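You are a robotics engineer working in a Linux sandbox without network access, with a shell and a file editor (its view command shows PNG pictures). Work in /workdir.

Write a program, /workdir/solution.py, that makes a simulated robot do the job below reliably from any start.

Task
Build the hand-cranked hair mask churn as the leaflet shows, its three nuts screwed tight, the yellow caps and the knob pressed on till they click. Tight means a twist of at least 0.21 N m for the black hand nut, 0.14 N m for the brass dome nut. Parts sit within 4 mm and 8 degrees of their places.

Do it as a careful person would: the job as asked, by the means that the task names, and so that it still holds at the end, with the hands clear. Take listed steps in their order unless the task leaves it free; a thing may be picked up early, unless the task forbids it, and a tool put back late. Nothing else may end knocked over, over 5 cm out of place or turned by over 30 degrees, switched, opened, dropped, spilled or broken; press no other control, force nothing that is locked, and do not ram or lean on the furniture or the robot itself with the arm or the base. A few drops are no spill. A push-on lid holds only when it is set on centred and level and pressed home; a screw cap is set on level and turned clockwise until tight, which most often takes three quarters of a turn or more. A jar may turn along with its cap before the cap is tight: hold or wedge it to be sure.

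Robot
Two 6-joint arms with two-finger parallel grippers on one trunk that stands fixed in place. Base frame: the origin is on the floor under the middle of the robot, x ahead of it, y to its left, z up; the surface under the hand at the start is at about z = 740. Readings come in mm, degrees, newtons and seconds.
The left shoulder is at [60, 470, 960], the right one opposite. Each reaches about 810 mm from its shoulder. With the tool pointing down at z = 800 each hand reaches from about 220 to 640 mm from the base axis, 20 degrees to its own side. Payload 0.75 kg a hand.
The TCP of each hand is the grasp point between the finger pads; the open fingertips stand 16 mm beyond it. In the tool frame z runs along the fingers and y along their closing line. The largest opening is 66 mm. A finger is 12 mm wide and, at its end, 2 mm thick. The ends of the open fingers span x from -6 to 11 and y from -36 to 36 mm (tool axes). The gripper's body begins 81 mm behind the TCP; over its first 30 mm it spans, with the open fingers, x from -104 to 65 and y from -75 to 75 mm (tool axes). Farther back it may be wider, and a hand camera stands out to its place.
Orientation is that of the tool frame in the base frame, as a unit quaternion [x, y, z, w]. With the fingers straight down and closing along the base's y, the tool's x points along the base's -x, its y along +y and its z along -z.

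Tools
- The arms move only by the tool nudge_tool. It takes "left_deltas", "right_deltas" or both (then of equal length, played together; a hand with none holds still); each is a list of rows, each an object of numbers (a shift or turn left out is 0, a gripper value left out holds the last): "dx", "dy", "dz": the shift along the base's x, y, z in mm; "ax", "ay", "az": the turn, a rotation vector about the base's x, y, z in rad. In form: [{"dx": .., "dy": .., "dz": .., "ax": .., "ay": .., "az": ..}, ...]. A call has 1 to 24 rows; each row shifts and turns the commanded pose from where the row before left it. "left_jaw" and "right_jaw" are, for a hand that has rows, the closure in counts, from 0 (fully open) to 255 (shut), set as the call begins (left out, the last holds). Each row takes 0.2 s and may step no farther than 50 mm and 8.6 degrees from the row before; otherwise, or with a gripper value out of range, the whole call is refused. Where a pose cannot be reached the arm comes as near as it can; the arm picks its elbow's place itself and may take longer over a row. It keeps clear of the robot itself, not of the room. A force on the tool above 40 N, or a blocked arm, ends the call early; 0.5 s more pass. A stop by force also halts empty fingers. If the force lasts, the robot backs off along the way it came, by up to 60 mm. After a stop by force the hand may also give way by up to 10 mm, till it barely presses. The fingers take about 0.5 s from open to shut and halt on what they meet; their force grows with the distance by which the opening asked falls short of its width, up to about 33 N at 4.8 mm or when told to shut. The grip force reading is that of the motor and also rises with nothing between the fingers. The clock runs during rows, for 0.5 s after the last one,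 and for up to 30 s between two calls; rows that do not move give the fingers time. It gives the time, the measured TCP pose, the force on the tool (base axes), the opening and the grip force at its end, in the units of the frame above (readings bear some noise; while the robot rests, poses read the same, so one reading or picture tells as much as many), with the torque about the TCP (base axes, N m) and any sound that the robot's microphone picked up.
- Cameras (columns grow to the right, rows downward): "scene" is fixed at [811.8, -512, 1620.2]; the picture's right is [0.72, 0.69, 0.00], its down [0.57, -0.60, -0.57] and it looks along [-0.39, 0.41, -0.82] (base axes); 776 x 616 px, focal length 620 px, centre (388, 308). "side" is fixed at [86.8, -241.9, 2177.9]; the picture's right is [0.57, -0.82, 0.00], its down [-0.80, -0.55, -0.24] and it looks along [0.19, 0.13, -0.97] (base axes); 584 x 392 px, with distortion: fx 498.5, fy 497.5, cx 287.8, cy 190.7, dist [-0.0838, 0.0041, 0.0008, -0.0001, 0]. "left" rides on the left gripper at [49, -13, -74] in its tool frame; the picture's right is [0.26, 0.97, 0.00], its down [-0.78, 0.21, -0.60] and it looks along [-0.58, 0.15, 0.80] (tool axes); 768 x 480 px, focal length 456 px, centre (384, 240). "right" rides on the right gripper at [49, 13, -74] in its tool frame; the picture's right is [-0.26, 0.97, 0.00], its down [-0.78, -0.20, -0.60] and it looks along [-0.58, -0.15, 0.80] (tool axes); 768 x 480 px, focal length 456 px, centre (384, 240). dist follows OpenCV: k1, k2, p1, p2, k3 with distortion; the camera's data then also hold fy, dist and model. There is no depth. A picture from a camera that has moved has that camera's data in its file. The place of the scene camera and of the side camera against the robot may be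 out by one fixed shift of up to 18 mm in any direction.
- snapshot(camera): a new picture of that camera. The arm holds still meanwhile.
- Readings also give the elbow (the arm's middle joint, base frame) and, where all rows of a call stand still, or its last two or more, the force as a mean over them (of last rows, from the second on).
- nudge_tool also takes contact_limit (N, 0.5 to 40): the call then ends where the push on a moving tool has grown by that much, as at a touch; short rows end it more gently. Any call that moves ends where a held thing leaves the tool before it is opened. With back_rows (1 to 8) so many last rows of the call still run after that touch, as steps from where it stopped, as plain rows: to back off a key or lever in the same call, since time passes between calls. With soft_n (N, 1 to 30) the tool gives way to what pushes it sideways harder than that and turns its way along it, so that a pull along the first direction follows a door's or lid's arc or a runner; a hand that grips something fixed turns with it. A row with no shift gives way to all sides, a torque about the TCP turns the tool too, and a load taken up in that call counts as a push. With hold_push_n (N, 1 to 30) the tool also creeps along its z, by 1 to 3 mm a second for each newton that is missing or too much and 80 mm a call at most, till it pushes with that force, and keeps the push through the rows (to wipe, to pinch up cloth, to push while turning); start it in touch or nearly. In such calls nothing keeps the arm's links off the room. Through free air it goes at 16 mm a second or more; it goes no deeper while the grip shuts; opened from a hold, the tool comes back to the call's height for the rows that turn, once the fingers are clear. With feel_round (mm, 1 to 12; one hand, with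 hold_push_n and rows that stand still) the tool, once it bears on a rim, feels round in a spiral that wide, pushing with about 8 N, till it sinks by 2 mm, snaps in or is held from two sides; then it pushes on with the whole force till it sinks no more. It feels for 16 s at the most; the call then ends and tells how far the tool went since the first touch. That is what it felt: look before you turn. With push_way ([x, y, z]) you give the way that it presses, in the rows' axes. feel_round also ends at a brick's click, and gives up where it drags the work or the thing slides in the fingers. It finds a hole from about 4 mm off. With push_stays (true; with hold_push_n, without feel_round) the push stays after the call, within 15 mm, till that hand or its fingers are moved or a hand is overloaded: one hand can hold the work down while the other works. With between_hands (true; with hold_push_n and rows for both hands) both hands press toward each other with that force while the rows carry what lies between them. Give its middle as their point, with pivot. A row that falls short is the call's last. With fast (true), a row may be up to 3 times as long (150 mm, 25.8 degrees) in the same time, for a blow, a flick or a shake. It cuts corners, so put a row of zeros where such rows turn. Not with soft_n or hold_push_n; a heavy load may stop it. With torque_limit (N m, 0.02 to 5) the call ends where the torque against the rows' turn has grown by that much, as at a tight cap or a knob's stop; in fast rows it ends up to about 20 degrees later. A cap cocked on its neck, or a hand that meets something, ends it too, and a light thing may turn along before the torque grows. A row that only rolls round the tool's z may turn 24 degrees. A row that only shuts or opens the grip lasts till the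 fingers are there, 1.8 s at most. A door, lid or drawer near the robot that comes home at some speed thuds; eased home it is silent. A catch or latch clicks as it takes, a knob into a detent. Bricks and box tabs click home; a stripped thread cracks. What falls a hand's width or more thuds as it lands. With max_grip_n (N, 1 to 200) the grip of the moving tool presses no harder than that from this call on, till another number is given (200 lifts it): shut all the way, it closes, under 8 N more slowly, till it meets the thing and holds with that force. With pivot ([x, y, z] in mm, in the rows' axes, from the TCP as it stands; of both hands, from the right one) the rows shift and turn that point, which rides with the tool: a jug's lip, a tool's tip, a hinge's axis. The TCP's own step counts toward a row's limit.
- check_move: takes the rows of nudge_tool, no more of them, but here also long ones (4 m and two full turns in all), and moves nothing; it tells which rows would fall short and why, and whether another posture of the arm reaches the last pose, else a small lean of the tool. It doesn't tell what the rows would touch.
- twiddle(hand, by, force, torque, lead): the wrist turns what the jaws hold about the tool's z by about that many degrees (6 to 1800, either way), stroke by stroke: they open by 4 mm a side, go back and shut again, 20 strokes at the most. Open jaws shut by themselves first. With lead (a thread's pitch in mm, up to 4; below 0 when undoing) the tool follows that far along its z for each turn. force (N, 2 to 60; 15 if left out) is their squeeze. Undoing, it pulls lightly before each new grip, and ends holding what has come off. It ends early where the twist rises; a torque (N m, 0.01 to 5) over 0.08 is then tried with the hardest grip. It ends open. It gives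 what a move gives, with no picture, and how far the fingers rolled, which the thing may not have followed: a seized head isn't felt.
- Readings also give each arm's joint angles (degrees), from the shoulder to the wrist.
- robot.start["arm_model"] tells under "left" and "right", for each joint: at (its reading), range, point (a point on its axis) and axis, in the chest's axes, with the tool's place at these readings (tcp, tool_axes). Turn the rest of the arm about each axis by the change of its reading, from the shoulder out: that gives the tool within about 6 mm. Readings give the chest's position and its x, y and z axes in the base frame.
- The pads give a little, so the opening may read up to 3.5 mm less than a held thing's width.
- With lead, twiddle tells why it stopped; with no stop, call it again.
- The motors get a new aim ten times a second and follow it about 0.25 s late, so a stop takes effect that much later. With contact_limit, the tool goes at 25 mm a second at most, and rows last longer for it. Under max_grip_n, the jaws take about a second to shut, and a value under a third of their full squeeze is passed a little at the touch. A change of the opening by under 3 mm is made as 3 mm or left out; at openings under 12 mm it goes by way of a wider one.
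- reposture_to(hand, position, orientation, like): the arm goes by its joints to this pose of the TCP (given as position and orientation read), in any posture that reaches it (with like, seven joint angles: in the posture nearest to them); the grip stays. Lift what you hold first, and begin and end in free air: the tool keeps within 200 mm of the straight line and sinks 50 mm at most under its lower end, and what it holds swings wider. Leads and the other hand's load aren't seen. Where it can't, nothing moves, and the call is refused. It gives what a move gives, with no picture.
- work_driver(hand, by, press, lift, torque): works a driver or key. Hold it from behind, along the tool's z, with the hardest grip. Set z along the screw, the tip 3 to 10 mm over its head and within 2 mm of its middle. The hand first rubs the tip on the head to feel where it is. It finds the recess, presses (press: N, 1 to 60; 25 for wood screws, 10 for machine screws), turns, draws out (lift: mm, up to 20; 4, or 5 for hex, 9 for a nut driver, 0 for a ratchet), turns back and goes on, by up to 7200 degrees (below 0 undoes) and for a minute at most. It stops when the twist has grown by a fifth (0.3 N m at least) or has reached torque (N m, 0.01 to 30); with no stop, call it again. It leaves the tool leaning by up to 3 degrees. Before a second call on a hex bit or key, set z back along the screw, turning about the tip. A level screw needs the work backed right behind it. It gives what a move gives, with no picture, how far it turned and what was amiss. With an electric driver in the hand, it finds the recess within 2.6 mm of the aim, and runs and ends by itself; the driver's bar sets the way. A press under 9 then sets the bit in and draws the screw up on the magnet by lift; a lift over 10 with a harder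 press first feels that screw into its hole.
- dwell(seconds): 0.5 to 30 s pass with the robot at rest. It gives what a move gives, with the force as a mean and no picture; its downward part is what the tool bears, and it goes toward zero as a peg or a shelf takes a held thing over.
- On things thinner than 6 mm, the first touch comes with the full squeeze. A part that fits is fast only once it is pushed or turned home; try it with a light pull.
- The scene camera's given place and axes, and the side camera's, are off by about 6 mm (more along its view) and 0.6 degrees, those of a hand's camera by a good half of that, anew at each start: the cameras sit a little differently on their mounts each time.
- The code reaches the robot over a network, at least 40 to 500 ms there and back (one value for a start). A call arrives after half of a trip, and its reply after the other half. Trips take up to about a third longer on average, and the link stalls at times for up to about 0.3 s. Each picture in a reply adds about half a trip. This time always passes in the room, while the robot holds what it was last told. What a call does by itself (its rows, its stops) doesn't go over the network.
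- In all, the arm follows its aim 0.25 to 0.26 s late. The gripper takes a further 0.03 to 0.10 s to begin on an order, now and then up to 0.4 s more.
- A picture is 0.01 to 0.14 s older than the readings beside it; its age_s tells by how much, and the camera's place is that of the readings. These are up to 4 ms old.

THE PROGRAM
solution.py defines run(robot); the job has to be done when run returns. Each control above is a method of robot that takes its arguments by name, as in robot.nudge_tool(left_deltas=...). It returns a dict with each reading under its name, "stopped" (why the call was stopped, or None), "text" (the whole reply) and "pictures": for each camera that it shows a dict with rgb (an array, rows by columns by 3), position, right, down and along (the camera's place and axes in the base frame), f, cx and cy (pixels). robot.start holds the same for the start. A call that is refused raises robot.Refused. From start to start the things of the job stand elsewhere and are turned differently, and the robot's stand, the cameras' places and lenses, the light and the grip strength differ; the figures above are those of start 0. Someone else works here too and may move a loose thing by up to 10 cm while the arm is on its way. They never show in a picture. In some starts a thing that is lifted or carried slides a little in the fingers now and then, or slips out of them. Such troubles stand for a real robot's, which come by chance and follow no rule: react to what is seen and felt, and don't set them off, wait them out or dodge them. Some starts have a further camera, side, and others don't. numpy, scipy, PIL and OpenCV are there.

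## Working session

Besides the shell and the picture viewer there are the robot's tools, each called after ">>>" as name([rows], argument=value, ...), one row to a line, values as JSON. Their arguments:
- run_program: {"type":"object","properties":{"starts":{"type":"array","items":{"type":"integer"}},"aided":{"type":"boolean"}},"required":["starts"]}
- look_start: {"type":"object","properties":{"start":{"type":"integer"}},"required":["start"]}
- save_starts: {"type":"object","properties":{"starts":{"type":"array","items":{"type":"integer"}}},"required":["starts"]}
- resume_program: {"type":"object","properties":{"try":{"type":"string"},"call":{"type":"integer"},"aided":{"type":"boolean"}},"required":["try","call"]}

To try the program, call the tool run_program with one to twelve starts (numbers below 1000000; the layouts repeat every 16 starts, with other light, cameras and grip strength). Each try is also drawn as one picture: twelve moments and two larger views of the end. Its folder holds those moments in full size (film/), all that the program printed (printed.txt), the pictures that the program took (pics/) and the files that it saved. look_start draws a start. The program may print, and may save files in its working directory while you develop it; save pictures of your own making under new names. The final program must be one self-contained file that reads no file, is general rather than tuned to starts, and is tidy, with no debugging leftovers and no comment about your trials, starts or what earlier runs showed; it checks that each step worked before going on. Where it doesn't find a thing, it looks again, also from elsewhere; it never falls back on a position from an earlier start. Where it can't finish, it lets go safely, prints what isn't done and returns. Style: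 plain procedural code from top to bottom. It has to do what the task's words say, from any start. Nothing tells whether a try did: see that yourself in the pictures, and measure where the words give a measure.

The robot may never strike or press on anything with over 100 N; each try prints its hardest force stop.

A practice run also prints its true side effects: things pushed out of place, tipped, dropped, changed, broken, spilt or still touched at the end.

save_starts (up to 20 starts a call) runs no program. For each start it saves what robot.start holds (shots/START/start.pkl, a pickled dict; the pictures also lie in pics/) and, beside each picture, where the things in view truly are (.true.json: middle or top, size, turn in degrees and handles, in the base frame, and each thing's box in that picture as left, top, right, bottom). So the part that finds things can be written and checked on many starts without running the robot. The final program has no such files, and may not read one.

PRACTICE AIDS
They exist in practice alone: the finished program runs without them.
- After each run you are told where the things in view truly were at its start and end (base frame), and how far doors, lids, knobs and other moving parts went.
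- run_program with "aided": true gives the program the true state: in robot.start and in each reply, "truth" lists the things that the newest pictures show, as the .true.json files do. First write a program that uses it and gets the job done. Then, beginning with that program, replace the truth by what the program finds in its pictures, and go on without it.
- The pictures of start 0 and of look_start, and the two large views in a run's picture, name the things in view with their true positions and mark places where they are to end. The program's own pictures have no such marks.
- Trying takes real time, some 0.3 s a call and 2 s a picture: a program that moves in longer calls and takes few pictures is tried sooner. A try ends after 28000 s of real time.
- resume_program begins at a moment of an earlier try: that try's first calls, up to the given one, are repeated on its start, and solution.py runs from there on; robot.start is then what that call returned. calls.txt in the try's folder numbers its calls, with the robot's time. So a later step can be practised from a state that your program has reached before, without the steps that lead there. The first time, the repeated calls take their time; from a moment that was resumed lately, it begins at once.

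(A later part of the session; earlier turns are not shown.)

```bash
cd /workdir; cat dev/hook.py dev/hook1.py dev/hook2.py dev/x20.py; cat dev/lib.py; cat dev/t_dry.py; cat dev/t_find.py; cat dev/v.py; cat dev/ed.py; cat dev/s.sh
```

```text
import pickle as _pickle, time as _time
from PIL import Image as _Image
np.set_printoptions(linewidth=220, suppress=True, precision=1)
LOG = []
TAG = ['']
CALLS = [0]
LAST = {}
TRUTH, TRUTH_AT = [], [0]
def log(*a):
    with open('log.txt', 'a') as f: print(CALLS[0], *a, file=f)
def say(*a):
    log(*a); print(CALLS[0], *a)
class Counted:
    def __init__(self, r): self.r, self.start, self.Refused = r, r.start, r.Refused
    def __getattr__(self, name):
        def call(**kw):
            rep = getattr(self.r, name)(**kw); CALLS[0] += 1
            if rep.get('truth'): TRUTH[:] = rep['truth'] if isinstance(rep['truth'], list) else rep['truth']['things']; TRUTH_AT[0] = CALLS[0]
            if name != 'snapshot':
                LAST.update(rep)
                hs = [h for h in SIDE if h + '_deltas' in kw or kw.get('hand') == h] or list(SIDE)
                opts = {k: (len(v) if k.endswith('deltas') else v) for k, v in kw.items()}
                extra = [l for l in rep['text'].split('\n') if not l.startswith(('left_', 'right_', 'chest', 'clock', 'left joints', 'right joints', 'stops so far', 'stopped in'))]
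                log(' ', name, opts, f"t={rep['clock']:.0f}", *[f"{h[0]} p={np.array(rep[h + '_position'])} F={np.array(rep[h + '_contact_force'])} w={rep[h + '_width']} g={rep[h + '_grasp_force']}" for h in hs], rep['stopped'] or '', ' '.join(extra)[:600])
            return rep
        return call
_make_view = make_view
def make_view(hand, picture):
    v = _make_view(hand, picture); a = arms[hand]; v['n'] = len(LOG); v['call'] = CALLS[0]
    LOG.append(dict(hand=hand, read=a['q'].copy(), width=a['width'], tag=TAG[0], errors=a['errors'].copy(), mount=a['mount'].copy(), slack=a['slack'].copy(), call=CALLS[0], state=state()))
    _pickle.dump(LOG, open('looks.pkl', 'wb'))
    return v
def state():
    return dict(things={k: {a: (b.copy() if a == 'T' else b) for a, b in p.items() if a == 'name' or a not in KINDS[p['name']]} for k, p in things.items()}, arms={h: dict(a) for h, a in arms.items()}, calls=CALLS[0])
def save(tag):
    _pickle.dump(state(), open(f"state_{tag.replace(' ', '_')}.pkl", 'wb')); say('saved', tag, f"t={LAST.get('clock', 0):.0f}")
def load(path):
    s = _pickle.load(open('/workdir/runs/' + path, 'rb')); things.update({k: dict(KINDS[p['name']], **p) for k, p in s['things'].items()}); arms.update(s['arms']); CALLS[0] = s['calls']
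def begin(r):
    global link
    link = Counted(r)
def show(v, tag, keys=None):
    im = ((np.clip(v['image'], 0, 255) / 255.) ** .7 * 255).astype(np.uint8); ps = [p for p in things.values()]
    for k, p in things.items():
        if k != 'mat' and (keys is None or k in keys):
            for u in outline(v, p, ps)['uv'][::2]: cv2.circle(im, tuple(np.round(u * 8).astype(int)), 5, (255, 0, 255), -1, cv2.LINE_AA, 3)
    cv2.putText(im, f"{v['call']} {tag}", (5, 20), 0, .6, (255, 255, 0), 2)
    _Image.fromarray(im).save(f"v{v['call']:04d}.jpg", quality=88)
def rel(A, B):
    """A against B: shift and turn in degrees"""
    return f"{A[:3, 3] - B[:3, 3]} {turn_vector(A[:3, :3] @ B[:3, :3].T) / DEG}"
TRUE_NAME = {'base': 'churn base', 'pot': 'enamel pot', 'bar': 'pivot bar', 'paddle': 'wire paddle', 'sleeve': 'black sleeve', 'bush': 'brass bush', 'gear': 'small gear', 'bridge': 'green bridge', 'collar': 'steel collar', 'big gear': 'big gear', 'crank': 'crank arm', 'cap': 'yellow shaft cap', 'nut': 'hand nut', 'dome nut': 'dome', 'knob': 'knob'}
TRUE_BASE = []
def truly(key):
    """true middle of a part in the true base's frame, beside my estimate in my base's frame"""
    b = [t for t in TRUTH if t['name'] == 'churn base']
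    if b: TRUE_BASE[:] = b
    p = things[key]; mine = inverse(things['base']['T']) @ p['T']; m = apply(mine, p['middle'])
    text = f"mine {m} yaw {heading(mine) / DEG:.1f} tilt {lean(mine) / DEG:.1f}"
    if not TRUE_BASE: return text
    b = TRUE_BASE[0]; B = inverse(at(b['centre'][0], b['centre'][1], 748, (b['yaw'] + 180) * DEG))
    ts = [t for t in TRUTH if TRUE_NAME.get(p['name'], p['name'].split()[-1]) in t['name']]
    if not ts: return text
    t = min(ts, key=lambda t: norm(apply(B, t['centre']) - m))
    return text + f" true {apply(B, t['centre'])} yaw {wrap(t['yaw'] - b['yaw'], 360):.1f} tilt {t.get('tilt')} z {np.array(t.get('foot_top_z', [0, 0])) - 748}"
def wrap_fn(name, after, before=lambda *a, **k: None):
    f = globals()[name]
    def g(*a, **k):
        s = before(*a, **k); r = f(*a, **k); after(s, r, *a, **k); return r
    globals()[name] = g
def tilt_of(G): return round(np.degrees(np.arctan2(-G[2, 0], -G[2, 2])))
def _a(_, r, *a, **k): LAST['fit'] = (round(r[1], 2), r[2])
wrap_fn('fit', _a)
def _a(T, ok, views, key, spread, *_, **__): log('part', key, ok, round(things[key].get('share', 0), 2), rel(things[key]['T'], T), 'at', (inverse(things['base']['T']) @ things[key]['T'])[:3, 3], 'tool', (inverse(things[key]['T']) @ views[-1]['tool'])[:3, 3]); show(views[-1], 'part ' + key)
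wrap_fn('check_part', _a, lambda views, key, spread, *_, **__: things[key]['T'])
def _a(G, s, view): log('grip', s, LAST.get('fit'), rel(arms[view['hand']]['grip'], G)); show(view, 'grip')
wrap_fn('check_grip', _a, lambda view: arms[view['hand']]['grip'])
def _a(T, s, view, again=False): log('churn', s, LAST.get('fit'), rel(things['base']['T'], T), 'z', round(things['base']['T'][2, 3] - MAT, 1)); show(view, 'churn')
wrap_fn('check_churn', _a, lambda view, again=False: things['base']['T'])
def _a(_, r, *a): log('plan', r[2], things['base']['T'][:2, 3], round(r[0], 1), [(l[1], round(l[0], 1), 'tilt', tilt_of(l[2]), l[3][:3, 3]) for l in r[1] if len(l) > 1])
wrap_fn('plan_step', _a)
def off(hand, goal): return (inverse(goal) @ held_pose(hand))[:3, 3]
def _a(_, r, hand, goal, level): log('lower', round(level, 1), r, off(hand, goal), arms[hand]['force'])
wrap_fn('lower', _a)
def _a(_, r, hand, goal, level): log('hover', round(level, 1), off(hand, goal))
wrap_fn('hover', _a)
def _a(_, r, hand, key, seat): log('verify', key, round(things[key].get('share', 0), 2), truly(key))
wrap_fn('verify', _a)
def _a(_, goal, hand, host, seat, entry):
    key = arms[hand]['held']; things[key]['T'] = held_pose(hand); log('aimed', key, hand, off(hand, goal), truly(key), '| host', truly(host) if host != 'base' else '', '| cam', (inverse(things['base']['T']) @ arms[hand]['T'] @ arms[hand]['mount'])[:3, 3] - (inverse(things['base']['T']) @ held_pose(hand))[:3, 3])
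wrap_fn('aim', _a)
def _a(q, r, hand, to, **k): log('roll', round((arms[hand]['q'][5] - q[5]) / DEG, 1), (arms[hand]['q'] - q)[:5] / DEG, 'M', LAST[hand + '_moment'], 'tilt', round(180 - lean(arms[hand]['T']) / DEG, 1), r)
wrap_fn('roll', _a, lambda hand, to, **k: arms[hand]['q'])
def where(hand): return (inverse(things['base']['T']) @ held_pose(hand))[:3, 3]
def _a(s, r, hand, T, force): log('bear', force, where(hand), arms[hand]['force'])
wrap_fn('bear', _a)
def _a(s, r, hand, goal, within): log('shifted', off(hand, goal))
wrap_fn('shift_to', _a)
def _a(T, r, hand): log('watch', rel(things['base']['T'], T))
wrap_fn('watch', _a, lambda hand: things['base']['T'])
def _a(T, r, goal): log('slid', T[:3, 3], goal[:3, 3], things['base']['T'][:3, 3], round(stretch(things['base']['T'], STUD_TOPS, SIDE)), round(stretch(things['base']['T'], [AXLE_TOP], SIDE)))
wrap_fn('slide_base', _a, lambda goal: things['base']['T'])
def _a(T, r, key, near): say('found', key, round(things[key]['score'], 2), middle(things[key]), 'tilt', round(lean(things[key]['T']) / DEG), 'was', near)
wrap_fn('search', _a)
_run, _print = run, print
def print(*a, **k):
    if 'file' in k: return _print(*a, **k)
    if not isinstance(a[0], int): log('PRINT', *a); a = (CALLS[0], *a)
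    _print(*a)
def _a(_, r): log({k: round(float(p.get('score', 0)), 2) for k, p in things.items()}); TAG[0] = ''; _pickle.dump(state(), open('state_survey.pkl', 'wb'))
wrap_fn('survey', _a, lambda: TAG.__setitem__(0, 'survey'))
def _a(_, r, *s): log('DONE', STEPS.index(s), s[0], f"t={LAST.get('clock', 0):.0f}", _time.strftime('%H:%M')); _pickle.dump(state(), open(f'state_{STEPS.index(s)}.pkl', 'wb'))
wrap_fn('install', _a)
def run(r):
    _run(Counted(r))
import sys,pickle,json,glob; sys.path.insert(0,'/workdir/dev')
import churn as C
from churn import *
from PIL import Image
np.set_printoptions(linewidth=200,suppress=True,precision=2)
def reset():
    for h in SIDE: arms[h]=dict(mount=MOUNT[h],slack=np.zeros(6),held=None,width=66); set_errors(h,np.zeros(12))
reset()
def looks(run):
    """records of a run made with hook.py, each with its picture"""
    d=glob.glob(f'/workdir/runs/{run}*')[0] if not run.startswith('/') else run
    L=pickle.load(open(d+'/looks.pkl','rb')); fs=sorted((f for f in glob.glob(d+'/pics/*.png') if f.endswith(('left.png','right.png')) and not f.split('/')[-1].startswith('000_')),key=lambda f:int(f.split('/')[-1].split('_')[0]))
    for l,f in zip(L,fs[len(fs)-len(L):]): l['file']=f
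    return L
def old(run):
    out=[]
    for s in pickle.load(open(f'/workdir/runs/{run}/shots.pkl','rb')):
        h=s['cam']; p=s['pic']; u,_,vt=np.linalg.svd(np.transpose([p['right'],p['down'],p['along']]))
        out.append(dict(hand=h,read=solve_chain(h,pose(u@vt,p['position'])@inverse(MOUNT[h])),width=s['r'][h+'_width'],tag=s['tag'],rgb=p['rgb']))
    return out
def view_of(l,logged=False):
    h=l['hand']; a=arms[h]
    if logged: set_errors(h,l['errors']); a['mount']=l['mount']
    a['width']=l['width']; a['q']=l['read']; a['T']=tool_at(h,a['q'])
    rgb=l['rgb'] if 'rgb' in l else np.array(Image.open(l['file']).convert('RGB'))
    v=make_view(h,dict(rgb=rgb,f=455.9,cx=384,cy=240)); v['rgb']=rgb; v['tag']=l['tag']; return v
def draw(v,items,gain=.7,scale=1,crop=None,dot=True):
    im=((v['rgb']/255.)**gain*255).astype(np.uint8); im=cv2.resize(im,None,fx=scale,fy=scale,interpolation=cv2.INTER_CUBIC); pts=[]
    for part in items:
        uv=outline(v,part,items)['uv']; pts.append(uv)
        for u in uv: cv2.circle(im,tuple(np.round(((u+.5)*scale-.5)*8).astype(int)),4,(255,0,255),-1,cv2.LINE_AA,3)
    if crop:
        uv=pts[0] if len(pts[0]) else np.array([[384,240.]]); c=((uv.min(0)+uv.max(0))/2*scale).astype(int); im=np.pad(im,((crop,crop),(crop,crop),(0,0)))[c[1]+crop//2:c[1]+crop//2+crop,c[0]+crop//2:c[0]+crop//2+crop]
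    return np.ascontiguousarray(im)
def grid(ims,cols,out='/tmp/a.png'):
    ims=list(ims); ims+=[ims[0]*0]*(-len(ims)%cols); Image.fromarray(np.vstack([np.hstack(ims[i:i+cols]) for i in range(0,len(ims),cols)])).save(out)
def truth(start): return json.load(open(f'/workdir/shots/{start%16}/pics/000_scene.true.json'))['things']
def dims_step(build,par,obs,free,reach=1.5,prior=.7,eps=.1,par0=None,spread=(3,3,3,.05,.05,.05)):
    """one Gauss-Newton step on dimensions; obs: list of [view, T, others]; each view's pose is free"""
    keys=list(free); sh=kind('x','',build(par)); alt=[kind('x','',build({**par,k:par[k]+eps})) for k in keys]; H=np.eye(len(keys))/prior**2; g=np.zeros(len(keys)); qs=[]
    if par0: g-=np.array([par[k]-par0[k] for k in keys])/prior**2
    for o in obs:
        v,T=o[0],o[1]; others=o[2] if len(o)>2 else ()
        m,q,n,_=fit([v],[dict(sh,T=T)],T[:3,3],spread,others,reaches=(reach,reach)); o[1]=T=m@T; qs.append(q)
        L=outline(v,dict(sh,T=T),others)
        if len(L['uv'])<20: continue
        d,s=seek(v,L,reach); A=sensitivity(v,L,T[:3,3]); B=[]
        for a in alt:
            M=outline(v,dict(a,T=T),others); D=norm(L['points'][:,None]-M['points'][None])+5*(L['solid'][:,None]!=M['solid'][None])+2*(1-L['n']@M['n'].T); j=D.argmin(1); ok=D[np.arange(len(j)),j]<1.2
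            b=((M['uv'][j]-L['uv'])*unit(L['n']+M['n'][j])).sum(1)/eps; B.append(np.where(ok,b,0))
        B=np.array(B).T; w=s*(1+L['contour'])/(1+(d/(.5*reach))**2)**2/(2*reach**2)
        Haa=A.T@(A*w[:,None])+np.diag(np.array(spread,float)**-2); Hab=A.T@(B*w[:,None]); K=np.linalg.solve(Haa,Hab)
        H+=B.T@(B*w[:,None])-Hab.T@K; g+=B.T@(w*d)-K.T@(A.T@(w*d))
    x=np.linalg.solve(H,g); sd=np.sqrt(np.diag(np.linalg.inv(H)))
    for k,a in zip(keys,x): par[k]=round(float(par[k]+np.clip(a,-.6,.6)),3)
    return np.array(qs),dict(zip(keys,sd.round(2)))

import os
NAME={'churn base':'base','enamel pot':'pot','pivot bar':'bar','wire paddle':'paddle','black sleeve':'sleeve','brass bush':'bush','small gear':'gear','green bridge':'bridge','steel collar':'collar','big gear':'big gear','crank arm':'crank','yellow shaft cap':'cap'}
def surveys(): return sorted(glob.glob('/workdir/runs/012_*')+glob.glob('/workdir/runs/013_*'),key=lambda r:int(r.split('start')[1])%16)
def start_of(r): return int(r.split('start')[1])
def true_parts(start,flat=True):
    out=[]
    for t in truth(start):
        k=KINDS[NAME[t['name']]]
        if t['tilt']>0.5 and flat: continue
        R=rot_z((t['yaw']+180*(k['name'] in('base','bridge')))*DEG); c=np.array(t['centre']); p=c-R@k['middle']; p[2]=t['foot_top_z'][0]; out.append(dict(k,T=pose(R,p),tilt=t['tilt'],centre=c))
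    s=[t for t in truth(start) if t['name']=='black sleeve'][0]['centre']
    return [dict(KINDS['mat'],T=at(s[0]+48,s[1]-350,748,np.pi/2),tilt=0)]+out
def load_survey(r,tags=('survey',)):
    reset(); L=[l for l in looks(r) if l['tag'] in tags]; V=[view_of(l) for l in L]
    for h in SIDE: measure_mount(h,[v for v in V if v['hand']==h and v['tag']=='survey'])
    return [view_of(l) for l in L]
def load_found(r,skip=()):
    V=load_survey(r); things.clear()
    for h,c in pickle.load(open(r+'/cal.pkl','rb')).items(): arms[h].update(c); set_errors(h,c['errors'])
    for v in V: aim_view(v)
    for k,(n,T) in pickle.load(open(r+'/found.pkl','rb')).items():
        if n not in skip: things[k]=dict(KINDS[n],T=T)
    return V
def restore(l):
    """the program's state just before a logged look was used; gives the view"""
    s=l['state']; things.clear(); things.update({k:dict(KINDS[p['name']],**p) for k,p in s['things'].items()})
    for h in SIDE: arms[h]=dict(s['arms'][h])
    rgb=np.array(Image.open(l['file']).convert('RGB')); v=make_view(l['hand'],dict(rgb=rgb,f=455.9,cx=384,cy=240)); v['rgb']=rgb; v['call']=l['call']
    a=arms[l['hand']]
    if a['held']: things[a['held']]['T']=a['T']@a['grip']
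    return v
def view_at(run,call): return restore([l for l in looks(run) if l['call']==call][0])
# whole flow with a perfect mock robot and perfect sight: reports planning dead ends, reach and hand collisions
from lib import *
import time, traceback
OUT=[]; N=dict(rows=0,calls=0,strokes=0); WARN={}
def warn(text,value):
    key=(text,traceback.extract_stack()[-3].name+'<'+'<'.join(f.name for f in traceback.extract_stack()[-4:-7:-1])); WARN[key]=min(WARN.get(key,1e9),value)
def setq(h,q): arms[h].update(q=np.array(q),T=tool_at(h,q))
def follow_(paths,pace=30.,rest=0,touching=False,may_stop=False,jaw=None,**o):
    N['calls']+=1
    for h,path in paths.items():
        rows,_=rows_along(h,path,pace); N['rows']+=len(rows)+rest
        if jaw is not None: arms[h]['width']=jaw
        qs=np.vstack([np.linspace(a,b,int(np.abs(b-a).max()/DEG/2)+2) for a,b in zip([arms[h]['q'],*path],path)]); T=np.array([tool_at(h,q) for q in qs])
        if len(paths)==1:
            H=heights(apart(arms[h]['held'])); r=headroom(H,T,BODY).min()
            if r<3: warn('body',r)
            r=headroom(H,T,np.vstack(finger_corners(CLAW,arms[h]['width']))).min()
            if r<-1 and not arms[h]['held']: warn('claw',r)
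            o=arms[other(h)]; d=norm(T[:,None,:3,3]-T[:,None,:3,2]*np.array([0,80,160])[:,None]-apply(o['T'],[0,0,-80])).min()
            if d<130: warn('hands',d)
        if qs[:,2].min()<12.5*DEG: warn('reach',qs[:,2].min()/DEG)
        if qs[:,4].min()<8*DEG: warn('wrist',qs[:,4].min()/DEG)
        if np.abs(qs[:,3]).max()>130*DEG or np.abs(qs[:,5]).max()>175*DEG: warn('roll',-np.abs(qs[:,[3,5]]).max()/DEG)
        setq(h,path[-1])
    return True
def nearest(h):
    p=apply(arms[h]['T'],[0,0,10]); return min((q for k,q in things.items() if k!='mat'),key=lambda q:norm(apply(q['T'],q['skin'])-p).min()-3*(q['name']=='base'))
def set_jaw_(h,w,**o): N['calls']+=1; arms[h]['width']=w if w else WIDTH[0]
def send_(rows,jaw=None,**o):
    for h in rows: arms[h]['width']=28 if any(norm(middle(things[k])-arms[h]['T'][:3,3])<25 for k in ('nut','nut 2')) else 7
    return True
def roll_(h,to,pace=23,torque_limit=None):
    q=arms[h]['q'].copy(); q[5]=to; setq(h,q)
    if torque_limit==.12: N['strokes']+=1; return N['strokes']%2
    return torque_limit in (None,.15)
def grip_(v):
    a=arms[v['hand']]; things[a['held']]['T']=a['T']@a['grip']; return True
def part_(views,key,*a,**k):
    things[key]['share']=1
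    if things[key].get('thread'): things[key]['T']=seated(key,things[key]['thread'][2])
    return True
WIDTH=[0]; _pick=pick; _slide=slide_base
def pick_(key,hand,grasp):
    WIDTH[0]=HOLDS[things[key]['name']][0][4]-1; OUT.append(f"{key[:3]}:{hand[0].upper()}{np.degrees(np.arctan2(-grasp[2,0],-grasp[2,2])):.0f}"); _pick(key,hand,grasp)
def slide_(goal): OUT.append(f"[{goal[0,3]:.0f},{goal[1,3]:.0f},{np.degrees(heading(goal)):.0f}]"); _slide(goal)
C.follow,C.set_jaw,C.send,C.roll,C.check_grip,C.check_part,C.pick,C.slide_base=follow_,set_jaw_,send_,roll_,grip_,part_,pick_,slide_
C.look=lambda h:dict(hand=h); C.check_churn=lambda *a,**k:True; C.press=lambda h:True; C.refined=lambda *a:dict(share=0); C.bear=lambda *a:0
C.search=lambda key,near:things[key].update(lost=False)
C.print=lambda s:OUT.append('!!'+s)
for i in sys.argv[1:]:
    r=surveys()[int(i)]; load_found(r); things['base']['seat']=np.eye(4); OUT.clear(); WARN.clear(); N.update(rows=0,calls=0); t0=time.time(); failed_grips.clear()
    for h in SIDE: arms[h].update(force=np.zeros(3),held=None,width=66); setq(h,joints_for(h,PARK[h]))
    try:
        persist(centre_base)
        for s in STEPS:
            persist(install,*s)
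            for (a,b),v in WARN.items(): OUT.append(f'<<{a} {v:.0f} {b}>>')
            WARN.clear()
        free_hands()
    except Trouble as t: OUT.append('GAVE UP')
    print(start_of(r)%16,round(time.time()-t0),N,' '.join(OUT),flush=True)
from lib import *
import time
def whole(r,verbose=True):
    t0=time.time(); V=load_survey(r); things.clear()
    for h in SIDE: measure_cast(h,[v for v in V if v['hand']==h])
    things['mat']=mat=find_mat(V)
    for names in (['base','bridge'],['pot','bar','big gear','sleeve']):
        find_all(V,names); calibrate(V,[p for p in things.values() if lean(p['T'])<.02],(6,5,4,3,2,2,1.5))
    find_all(V,['knob','bush','cap','dome nut','nut','gear']); find_all(V,['crank','paddle','collar'])
    TR=truth(start_of(r)); s=''
    for n,k in KINDS.items():
        F=of_kind(n)
        if n=='mat': continue
        if len(F)<k['count']: s+=f' MISSING {n}'
        for f in F:
            if f['score']<.55 or verbose: s+=f" [{n} {f['score']:.2f} t{lean(f['T'])/DEG:.0f}]"
        for x in TR:
            if NAME[x['name']]==n and F:
                f=min(F,key=lambda f:norm(middle(f)-x['centre'])); d=middle(f)-x['centre']
                if n=='base': off=d
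                ye=wrap(heading(f['T'])/DEG-x['yaw']-180*(n in('base','bridge')),k['period']) if k['period'] and x['tilt']<40 else 0
                if norm(d-off)>4 or abs(lean(f['T'])/DEG-x['tilt'])>5 or abs(ye)>4: s+=f" BAD {n} {(d-off).round(0)} t{lean(f['T'])/DEG:.0f}/{x['tilt']} y{ye:.0f}"
    print(start_of(r),round(time.time()-t0),s,flush=True)
    pickle.dump({k:(p['name'],p['T']) for k,p in things.items()},open(r+'/found.pkl','wb'))
    pickle.dump({h:{k:arms[h][k] for k in('errors','mount','cast')} for h in SIDE},open(r+'/cal.pkl','wb'))
    return V
if __name__=='__main__':
    for i in sys.argv[1:]: V=whole(surveys()[int(i)],len(sys.argv)==2)
    grid([draw(V[j],list(things.values())) for j in (1,8,11,18)],2)
# usage: v.py run [call numbers or a-b] : sheet of overlays
import sys,glob; from PIL import Image; import numpy as np
d=glob.glob(f'/workdir/runs/{sys.argv[1]}*')[0]; fs=sorted(glob.glob(d+'/v*.jpg')); num=lambda f:int(f[-8:-4]); out=[]
for a in sys.argv[2:]:
    lo,hi=(map(int,a.split('-')) if '-' in a else (int(a),int(a))); out+=[f for f in fs if lo<=num(f)<=hi]
out=out or fs; cols=1 if len(out)==1 else 2 if len(out)<=4 else 3; w=768 if cols<3 else 600
ims=[np.array(Image.open(f).resize((w,w*5//8),Image.LANCZOS)) for f in out[:12]]; ims+=[ims[0]*0]*(-len(ims)%cols)
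Image.fromarray(np.vstack([np.hstack(ims[i:i+cols]) for i in range(0,len(ims),cols)])).save('/tmp/a.png')
def sub(path, old, new, count=1):
    path='/workdir/src/'+path if not path.startswith('/') else path
    s=open(path).read()
    assert old in s, (path, old[:70])
    open(path,'w').write(s.replace(old,new,count))
def cut(path, start, end, new):
    path='/workdir/src/'+path if not path.startswith('/') else path
    s=open(path).read()
    i=s.index(start); j=s.index(end,i) if end else len(s)
    open(path,'w').write(s[:i]+new+s[j:])
S1,S2,S3,S4,S5,S6,S7,S8,S9,SA,SB='s1_geometry.py s2_shapes.py s3_pictures.py s4_arms.py s5_survey.py s6_finding.py s7_planning.py s8_handling.py s9_building.py sa_steps.py sb_main.py'.split()
# short log: no plain moves
sh /workdir/dev/l.sh $1 ${2:-0} ${3:-99999} 2000 | sed -E 's/np.float64//g; s/array//g; s/stopped in row ([0-9]+) \([a-z]+ hand\): /STOP\1 /g; s/; the commanded pose[^S]*//g; s/the force on the tool changed by as much as was asked/contact/g' | grep -v -E '^[0-9]+ \{(left|right): [0-9]+(, (left|right)_jaw: [0-9]+)?\} .* g=[0-9.]+ $' | cut -c1-${4:-200}
```

```bash
cd /workdir; cat /tmp/dry.txt | cut -c1-200 | head -150; ls runs | tail -30; df -h . | tail -1
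```

```text
0 111 {'rows': 3842, 'calls': 553, 'strokes': 6} [466,-51,90] pot:L25 [467,-39,90] bar:L20 pad:L30 pad:L-40 <<claw -4 line_up<close_in<pick<pick_>> sle:L10 sle:R10 sle:L10 bri:R15 [471,-23,100] nut:R-
1 91 {'rows': 3807, 'calls': 539, 'strokes': 12} [458,-26,90] pot:L15 <<claw -53 line_up<close_in<slide_base<slide_>> bar:L20 pad:L25 pad:L20 <<claw -2 line_up<close_in<pick<pick_>> sle:L5 sle:R10 sle
2 50 {'rows': 2933, 'calls': 420, 'strokes': 16} [456,-22,90] pot:L15 bar:L20 pad:L25 pad:L20 <<claw -3 line_up<close_in<pick<pick_>> sle:L5 sle:R10 sle:L5 [456,78,90] bri:L10 nut:R10 nut:L-0 [452,14,
3 227 {'rows': 4206, 'calls': 559, 'strokes': 22} [512,40,-90] pot:L25 <<claw -56 line_up<close_in<slide_base<slide_>> [512,60,-90] bar:L20 pad:L20 <<claw -14 line_up<close_in<pick<pick_>> pad:L30 sle
4 75 {'rows': 3645, 'calls': 507, 'strokes': 28} [463,-39,90] pot:L20 bar:L20 pad:L30 pad:L20 <<claw -4 line_up<close_in<pick<pick_>> sle:L5 sle:R10 sle:L10 bri:R20 <<claw -4 line_up<close_in<pick<pic
5 57 {'rows': 3791, 'calls': 522, 'strokes': 34} [462,-24,90] pot:L20 bar:L20 pad:L30 pad:L20 <<claw -8 travel<close_in<pick<pick_>> sle:L5 sle:R10 sle:L10 bri:L35 nut:R5 nut:L-0 nut:R-25 nut:R-0 col:
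6 64 {'rows': 3594, 'calls': 491, 'strokes': 40} [461,-29,90] pot:L20 bar:L20 pad:L30 pad:L50 sle:L5 sle:R10 sle:L10 bri:L35 nut:R-0 nut:L-0 nut:R-0 col:R30 bus:L30 bus:L15 gea:R15 gea:R20 cap:R20 cap
7 124 {'rows': 3898, 'calls': 550, 'strokes': 46} [508,-40,90] pot:L30 [508,20,90] bar:L20 pad:L25 pad:L20 sle:L10 sle:R15 sle:L10 bri:R35 nut:R-0 nut:L-0 [504,-45,90] nut:R-30 nut:R-0 col:R25 bus:R35
8 98 {'rows': 3654, 'calls': 525, 'strokes': 52} [463,-49,90] pot:L25 bar:L-25 pad:R30 pad:L25 sle:L5 sle:R10 sle:L15 bri:R15 [468,-22,100] nut:R-5 nut:L-0 nut:R-0 col:R15 bus:R25 bus:L20 gea:R15 gea:
9 35 {'rows': 3202, 'calls': 462, 'strokes': 58} [424,-39,90] pot:L15 bar:L20 pad:L25 pad:L15 sle:L-0 sle:R-0 <<claw -5 line_up<close_in<pick<pick_>> sle:L5 bri:R30 nut:R-15 nut:L-0 <<claw -6 line_up<
10 56 {'rows': 3491, 'calls': 491, 'strokes': 64} [463,-39,90] pot:L20 bar:L20 pad:L30 pad:L20 <<claw -3 line_up<close_in<pick<pick_>> sle:L5 sle:R10 sle:L10 bri:L30 nut:R-0 nut:L-0 nut:R-30 nut:R-0 c
11 62 {'rows': 3680, 'calls': 528, 'strokes': 70} [482,-42,90] pot:L25 [466,54,100] bar:L15 pad:L15 pad:L5 sle:L35 sle:L-0 bri:L15 nut:R-0 nut:L-0 [453,14,90] nut:R-25 nut:R-0 <<claw -9 line_up<close_
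13 103 {'rows': 4109, 'calls': 558, 'strokes': 76} [463,42,-90] pot:L15 bar:L20 pad:L20 pad:L20 sle:L5 sle:L-0 sle:R15 [463,70,-90] bri:R15 bri:L10 [460,6,-90] nut:R-0 nut:R-15 nut:L-0 col:R35 bus:L-3
14 66 {'rows': 3609, 'calls': 494, 'strokes': 82} [463,-40,90] pot:L20 bar:L20 pad:L30 pad:L20 sle:L5 sle:R10 sle:L10 bri:R30 nut:R-0 nut:L-0 !!Trouble: the left hand has no clear way. nut:R-0 col:R10
15 62 {'rows': 3424, 'calls': 486, 'strokes': 88} [458,-26,90] pot:L15 bar:L-15 pad:L25 pad:L20 sle:L5 sle:R10 sle:L5 bri:L25 nut:R5 nut:L-0 nut:R-0 col:R15 bus:L25 bus:L-100 bus:L50 gea:R15 gea:R20 c
015_start1
016_start1
017_start1
017_start16
018_start1
019_start1
020_start1
020_start2
021_start1
022_start1
023_start1
024_start1
025_start1
025_start2
026_start1
026_start2
027_start2
027_start5
028_start2
028_start5
029_start5
030_start2
030_start5
031_start2
031_start5
032_start5
033_start12
033_start5
034_start0
034_start3
/dev/vda        252G  3.3G   78G   4% /
```

```bash
cd /workdir; cat /tmp/dry.txt | sed -E 's/<<[^>]*>[^>]*>//g; s/<pick<pick_>>//g' | cut -c1-900
```

```text
0 111 {'rows': 3842, 'calls': 553, 'strokes': 6} [466,-51,90] pot:L25 [467,-39,90] bar:L20 pad:L30 pad:L-40  sle:L10 sle:R10 sle:L10 bri:R15 [471,-23,100] nut:R-5 nut:L-0 nut:R-15 nut:R-0 col:R-30 bus:R25 bus:L-30 gea:R15 gea:R-35 cap:R25 cap:R30 big:R15 cra:R15 [467,-83,90] dom:R-30 dom:R-0 kno:R-100 kno:R50
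1 91 {'rows': 3807, 'calls': 539, 'strokes': 12} [458,-26,90] pot:L15  bar:L20 pad:L25 pad:L20  sle:L5 sle:R10 sle:L10 [458,70,90] bri:L15 nut:R-0 nut:L-0 [454,14,90] nut:R-0 col:R15 bus:L20 bus:L10 gea:R-35 gea:R15 gea:L15 cap:R30 cap:R65 cap:R50 big:R20 cra:R20 [454,-70,90] dom:R-0 kno:R50
2 50 {'rows': 2933, 'calls': 420, 'strokes': 16} [456,-22,90] pot:L15 bar:L20 pad:L25 pad:L20  sle:L5 sle:R10 sle:L5 [456,78,90] bri:L10 nut:R10 nut:L-0 [452,14,90] nut:R-25 nut:R-0 col:R-35 bus:L20 bus:L10 gea:R30 gea:R10 gea:L15 cap:R25 cap:R35 !!Trouble: the right hand has no place to look from. cap:R35 !!Trouble: the right hand has no place to look from. cap:R35 !!Trouble: the right hand has no place to look from. cap:R35 !!Trouble: the right hand has no place to look from. cap:R35 !!Trouble: the right hand has no place to look from. cap:R35 !!Trouble: the right hand has no place to look from. GAVE UP
3 227 {'rows': 4206, 'calls': 559, 'strokes': 22} [512,40,-90] pot:L25  [512,60,-90] bar:L20 pad:L20  pad:L30 sle:L10 sle:L5 sle:R25 bri:R-25 bri:L-30 [524,-32,-100] nut:R-0 [513,60,-90] nut:L-0 col:L35 bus:L25 bus:L25 gea:R40 gea:R35 cap:R40 cap:R35 big:R20 big:L15 cra:R10 cra:L15 [509,-228,-90] dom:R-0 kno:R80 kno:R-50 !!Trouble: the right hand has no place to look from. kno:R-50 !!Trouble: the right hand has no place to look from. kno:R-50 !!Trouble: the right hand has no place to look from. kno:R-50 !!Trouble: the right hand has no place to look from. kno:R-50 !!Trouble: the right hand has no place to look from. kno:R-50 !!Trouble: the right hand has no place to look from. GAVE UP
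4 75 {'rows': 3645, 'calls': 507, 'strokes': 28} [463,-39,90] pot:L20 bar:L20 pad:L30 pad:L20  sle:L5 sle:R10 sle:L10 bri:R20  nut:R-0 nut:L-0 !!Trouble: the left hand has no clear way. nut:R-0 col:R10 bus:L30 bus:L-45  gea:R15 gea:R-30 cap:R20 cap:R-110 cap:R50 big:R15 cra:R10 [459,-75,90] dom:R-0 kno:R-110 kno:R50
5 57 {'rows': 3791, 'calls': 522, 'strokes': 34} [462,-24,90] pot:L20 bar:L20 pad:L30 pad:L20  sle:L5 sle:R10 sle:L10 bri:L35 nut:R5 nut:L-0 nut:R-25 nut:R-0 col:R10 bus:L30 bus:L-30  gea:R15 gea:R10 gea:L20 cap:R20 cap:R30 big:R15 [457,72,90] cra:R25 [457,-72,90] dom:R-0 kno:R50
6 64 {'rows': 3594, 'calls': 491, 'strokes': 40} [461,-29,90] pot:L20 bar:L20 pad:L30 pad:L50 sle:L5 sle:R10 sle:L10 bri:L35 nut:R-0 nut:L-0 nut:R-0 col:R30 bus:L30 bus:L15 gea:R15 gea:R20 cap:R20 cap:R30 big:R15 cra:R10 [457,-73,90] dom:R45 dom:R-0 kno:R50
7 124 {'rows': 3898, 'calls': 550, 'strokes': 46} [508,-40,90] pot:L30 [508,20,90] bar:L20 pad:L25 pad:L20 sle:L10 sle:R15 sle:L10 bri:R35 nut:R-0 nut:L-0 [504,-45,90] nut:R-30 nut:R-0 col:R25 bus:R35 bus:L30 gea:R15 gea:R-30 cap:R25 cap:R35 big:R15 big:R20 cra:R20 [504,-133,90] dom:R-0 kno:R75 kno:R50
8 98 {'rows': 3654, 'calls': 525, 'strokes': 52} [463,-49,90] pot:L25 bar:L-25 pad:R30 pad:L25 sle:L5 sle:R10 sle:L15 bri:R15 [468,-22,100] nut:R-5 nut:L-0 nut:R-0 col:R15 bus:R25 bus:L20 gea:R15 gea:R-30 cap:R25 cap:R30 big:R10 big:R15 cra:R15 [460,-78,90] dom:R-0 kno:R80 kno:R50 
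9 35 {'rows': 3202, 'calls': 462, 'strokes': 58} [424,-39,90] pot:L15 bar:L20 pad:L25 pad:L15 sle:L-0 sle:R-0  sle:L5 bri:R30 nut:R-15 nut:L-0  nut:R-0 col:R40 bus:L20 bus:L15 gea:R10 gea:R15 cap:R15 cap:R20 big:R10 cra:R10 dom:R-0 kno:R50
10 56 {'rows': 3491, 'calls': 491, 'strokes': 64} [463,-39,90] pot:L20 bar:L20 pad:L30 pad:L20  sle:L5 sle:R10 sle:L10 bri:L30 nut:R-0 nut:L-0 nut:R-30 nut:R-0 col:R-25 bus:L30 bus:L20 gea:R15 gea:R20 cap:R20 cap:R30 big:R15 cra:R10 [459,-75,90] dom:R-0 kno:R-50
11 62 {'rows': 3680, 'calls': 528, 'strokes': 70} [482,-42,90] pot:L25 [466,54,100] bar:L15 pad:L15 pad:L5 sle:L35 sle:L-0 bri:L15 nut:R-0 nut:L-0 [453,14,90] nut:R-25 nut:R-0  col:R15 bus:L20 bus:L10 gea:R30 gea:R15 gea:L15 cap:R25 cap:R35 big:R20 cra:R20 [453,-69,90] dom:R-0 kno:R50
13 103 {'rows': 4109, 'calls': 558, 'strokes': 76} [463,42,-90] pot:L15 bar:L20 pad:L20 pad:L20 sle:L5 sle:L-0 sle:R15 [463,70,-90] bri:R15 bri:L10 [460,6,-90] nut:R-0 nut:R-15 nut:L-0 col:R35 bus:L-35 bus:R-40  gea:R25 gea:R20 cap:R25 cap:R15 big:R10 big:L20 cra:R35 [456,70,-90] dom:R-0 dom:L-0     kno:R50
14 66 {'rows': 3609, 'calls': 494, 'strokes': 82} [463,-40,90] pot:L20 bar:L20 pad:L30 pad:L20 sle:L5 sle:R10 sle:L10 bri:R30 nut:R-0 nut:L-0 !!Trouble: the left hand has no clear way. nut:R-0 col:R10 bus:R30 bus:L25 gea:R15 gea:R20 cap:R20 cap:R30 big:R15 cra:R10 [463,-80,90] dom:R-0 kno:R-90 kno:R50
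15 62 {'rows': 3424, 'calls': 486, 'strokes': 88} [458,-26,90] pot:L15 bar:L-15 pad:L25 pad:L20 sle:L5 sle:R10 sle:L5 bri:L25 nut:R5 nut:L-0 nut:R-0 col:R15 bus:L25 bus:L-100 bus:L50 gea:R15 gea:R20 cap:R20 cap:R30 big:R15 cra:R20 [450,-66,90] dom:R-0 kno:R35
```

```bash
cd /workdir; grep -E "DONE|PRINT|slid" runs/034_start0/log.txt | cut -c1-160 | head -70; cat dev/l.sh
```

```text
69 slid [498.4 -90.9 747.8] [466.4 -50.9 747.8] [466.  -53.9 747.9] 597 579
95 DONE 0 pot t=250 08:06
122 slid [466.2 -52.5 747.9] [466.2 -40.5 747.9] [464.9 -39.3 747.7] 586 588
132 PRINT Trouble: the bar has slipped out of the left hand.
188 DONE 1 bar t=483 08:11
215 DONE 2 paddle t=545 08:13
238 slid [465.5 -39.4 747.7] [ 465.5 -131.4  747.7] [ 463.7 -130.9  747.7] 615 531
271 DONE 3 paddle t=694 08:17
325 DONE 4 sleeve t=812 08:19
363 DONE 5 sleeve t=895 08:21
386 slid [ 463.2 -129.9  747.9] [463.2 -29.9 747.9] [461.7 -28.6 746.4] 577 592
462 DONE 6 bridge t=1118 08:28
465 PRINT Trouble: the nut is not where it was.
597 DONE 7 nut t=1438 08:38
715 DONE 8 nut t=1712 08:47
753 DONE 9 collar t=1798 08:50
784 DONE 10 bush t=1863 08:52
849 DONE 11 bush t=2011 08:56
879 DONE 12 gear t=2085 08:58
907 DONE 13 gear t=2151 09:00
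937 DONE 14 cap t=2223 09:02
963 DONE 15 cap t=2289 09:04
993 DONE 16 big gear t=2350 09:06
1018 DONE 17 crank t=2406 09:08
1044 slid [461.  -29.2 747.4] [469.  -85.2 747.4] [465.2 -87.4 747.2] 619 558
1167 DONE 18 dome nut t=2743 09:22
1241 PRINT Trouble: the knob does not go into its place.
1323 PRINT Trouble: the knob does not go into its place.
1397 PRINT Trouble: the knob does not go into its place.
1486 PRINT Trouble: the knob does not go into its place.
1570 PRINT Trouble: the knob does not go into its place.
1647 PRINT Trouble: the knob does not go into its place.
1647 PRINT Giving up, since the knob does not go into its place. Not built on: knob.
sed -E 's/nudge_tool //; s/_deltas//g; s/\x27//g; s/ +/ /g' /workdir/runs/$1*/log.txt | awk -v a=${2:-0} -v b=${3:-99999} '$1>=a && $1<=b' | cut -c1-${4:-230}
```

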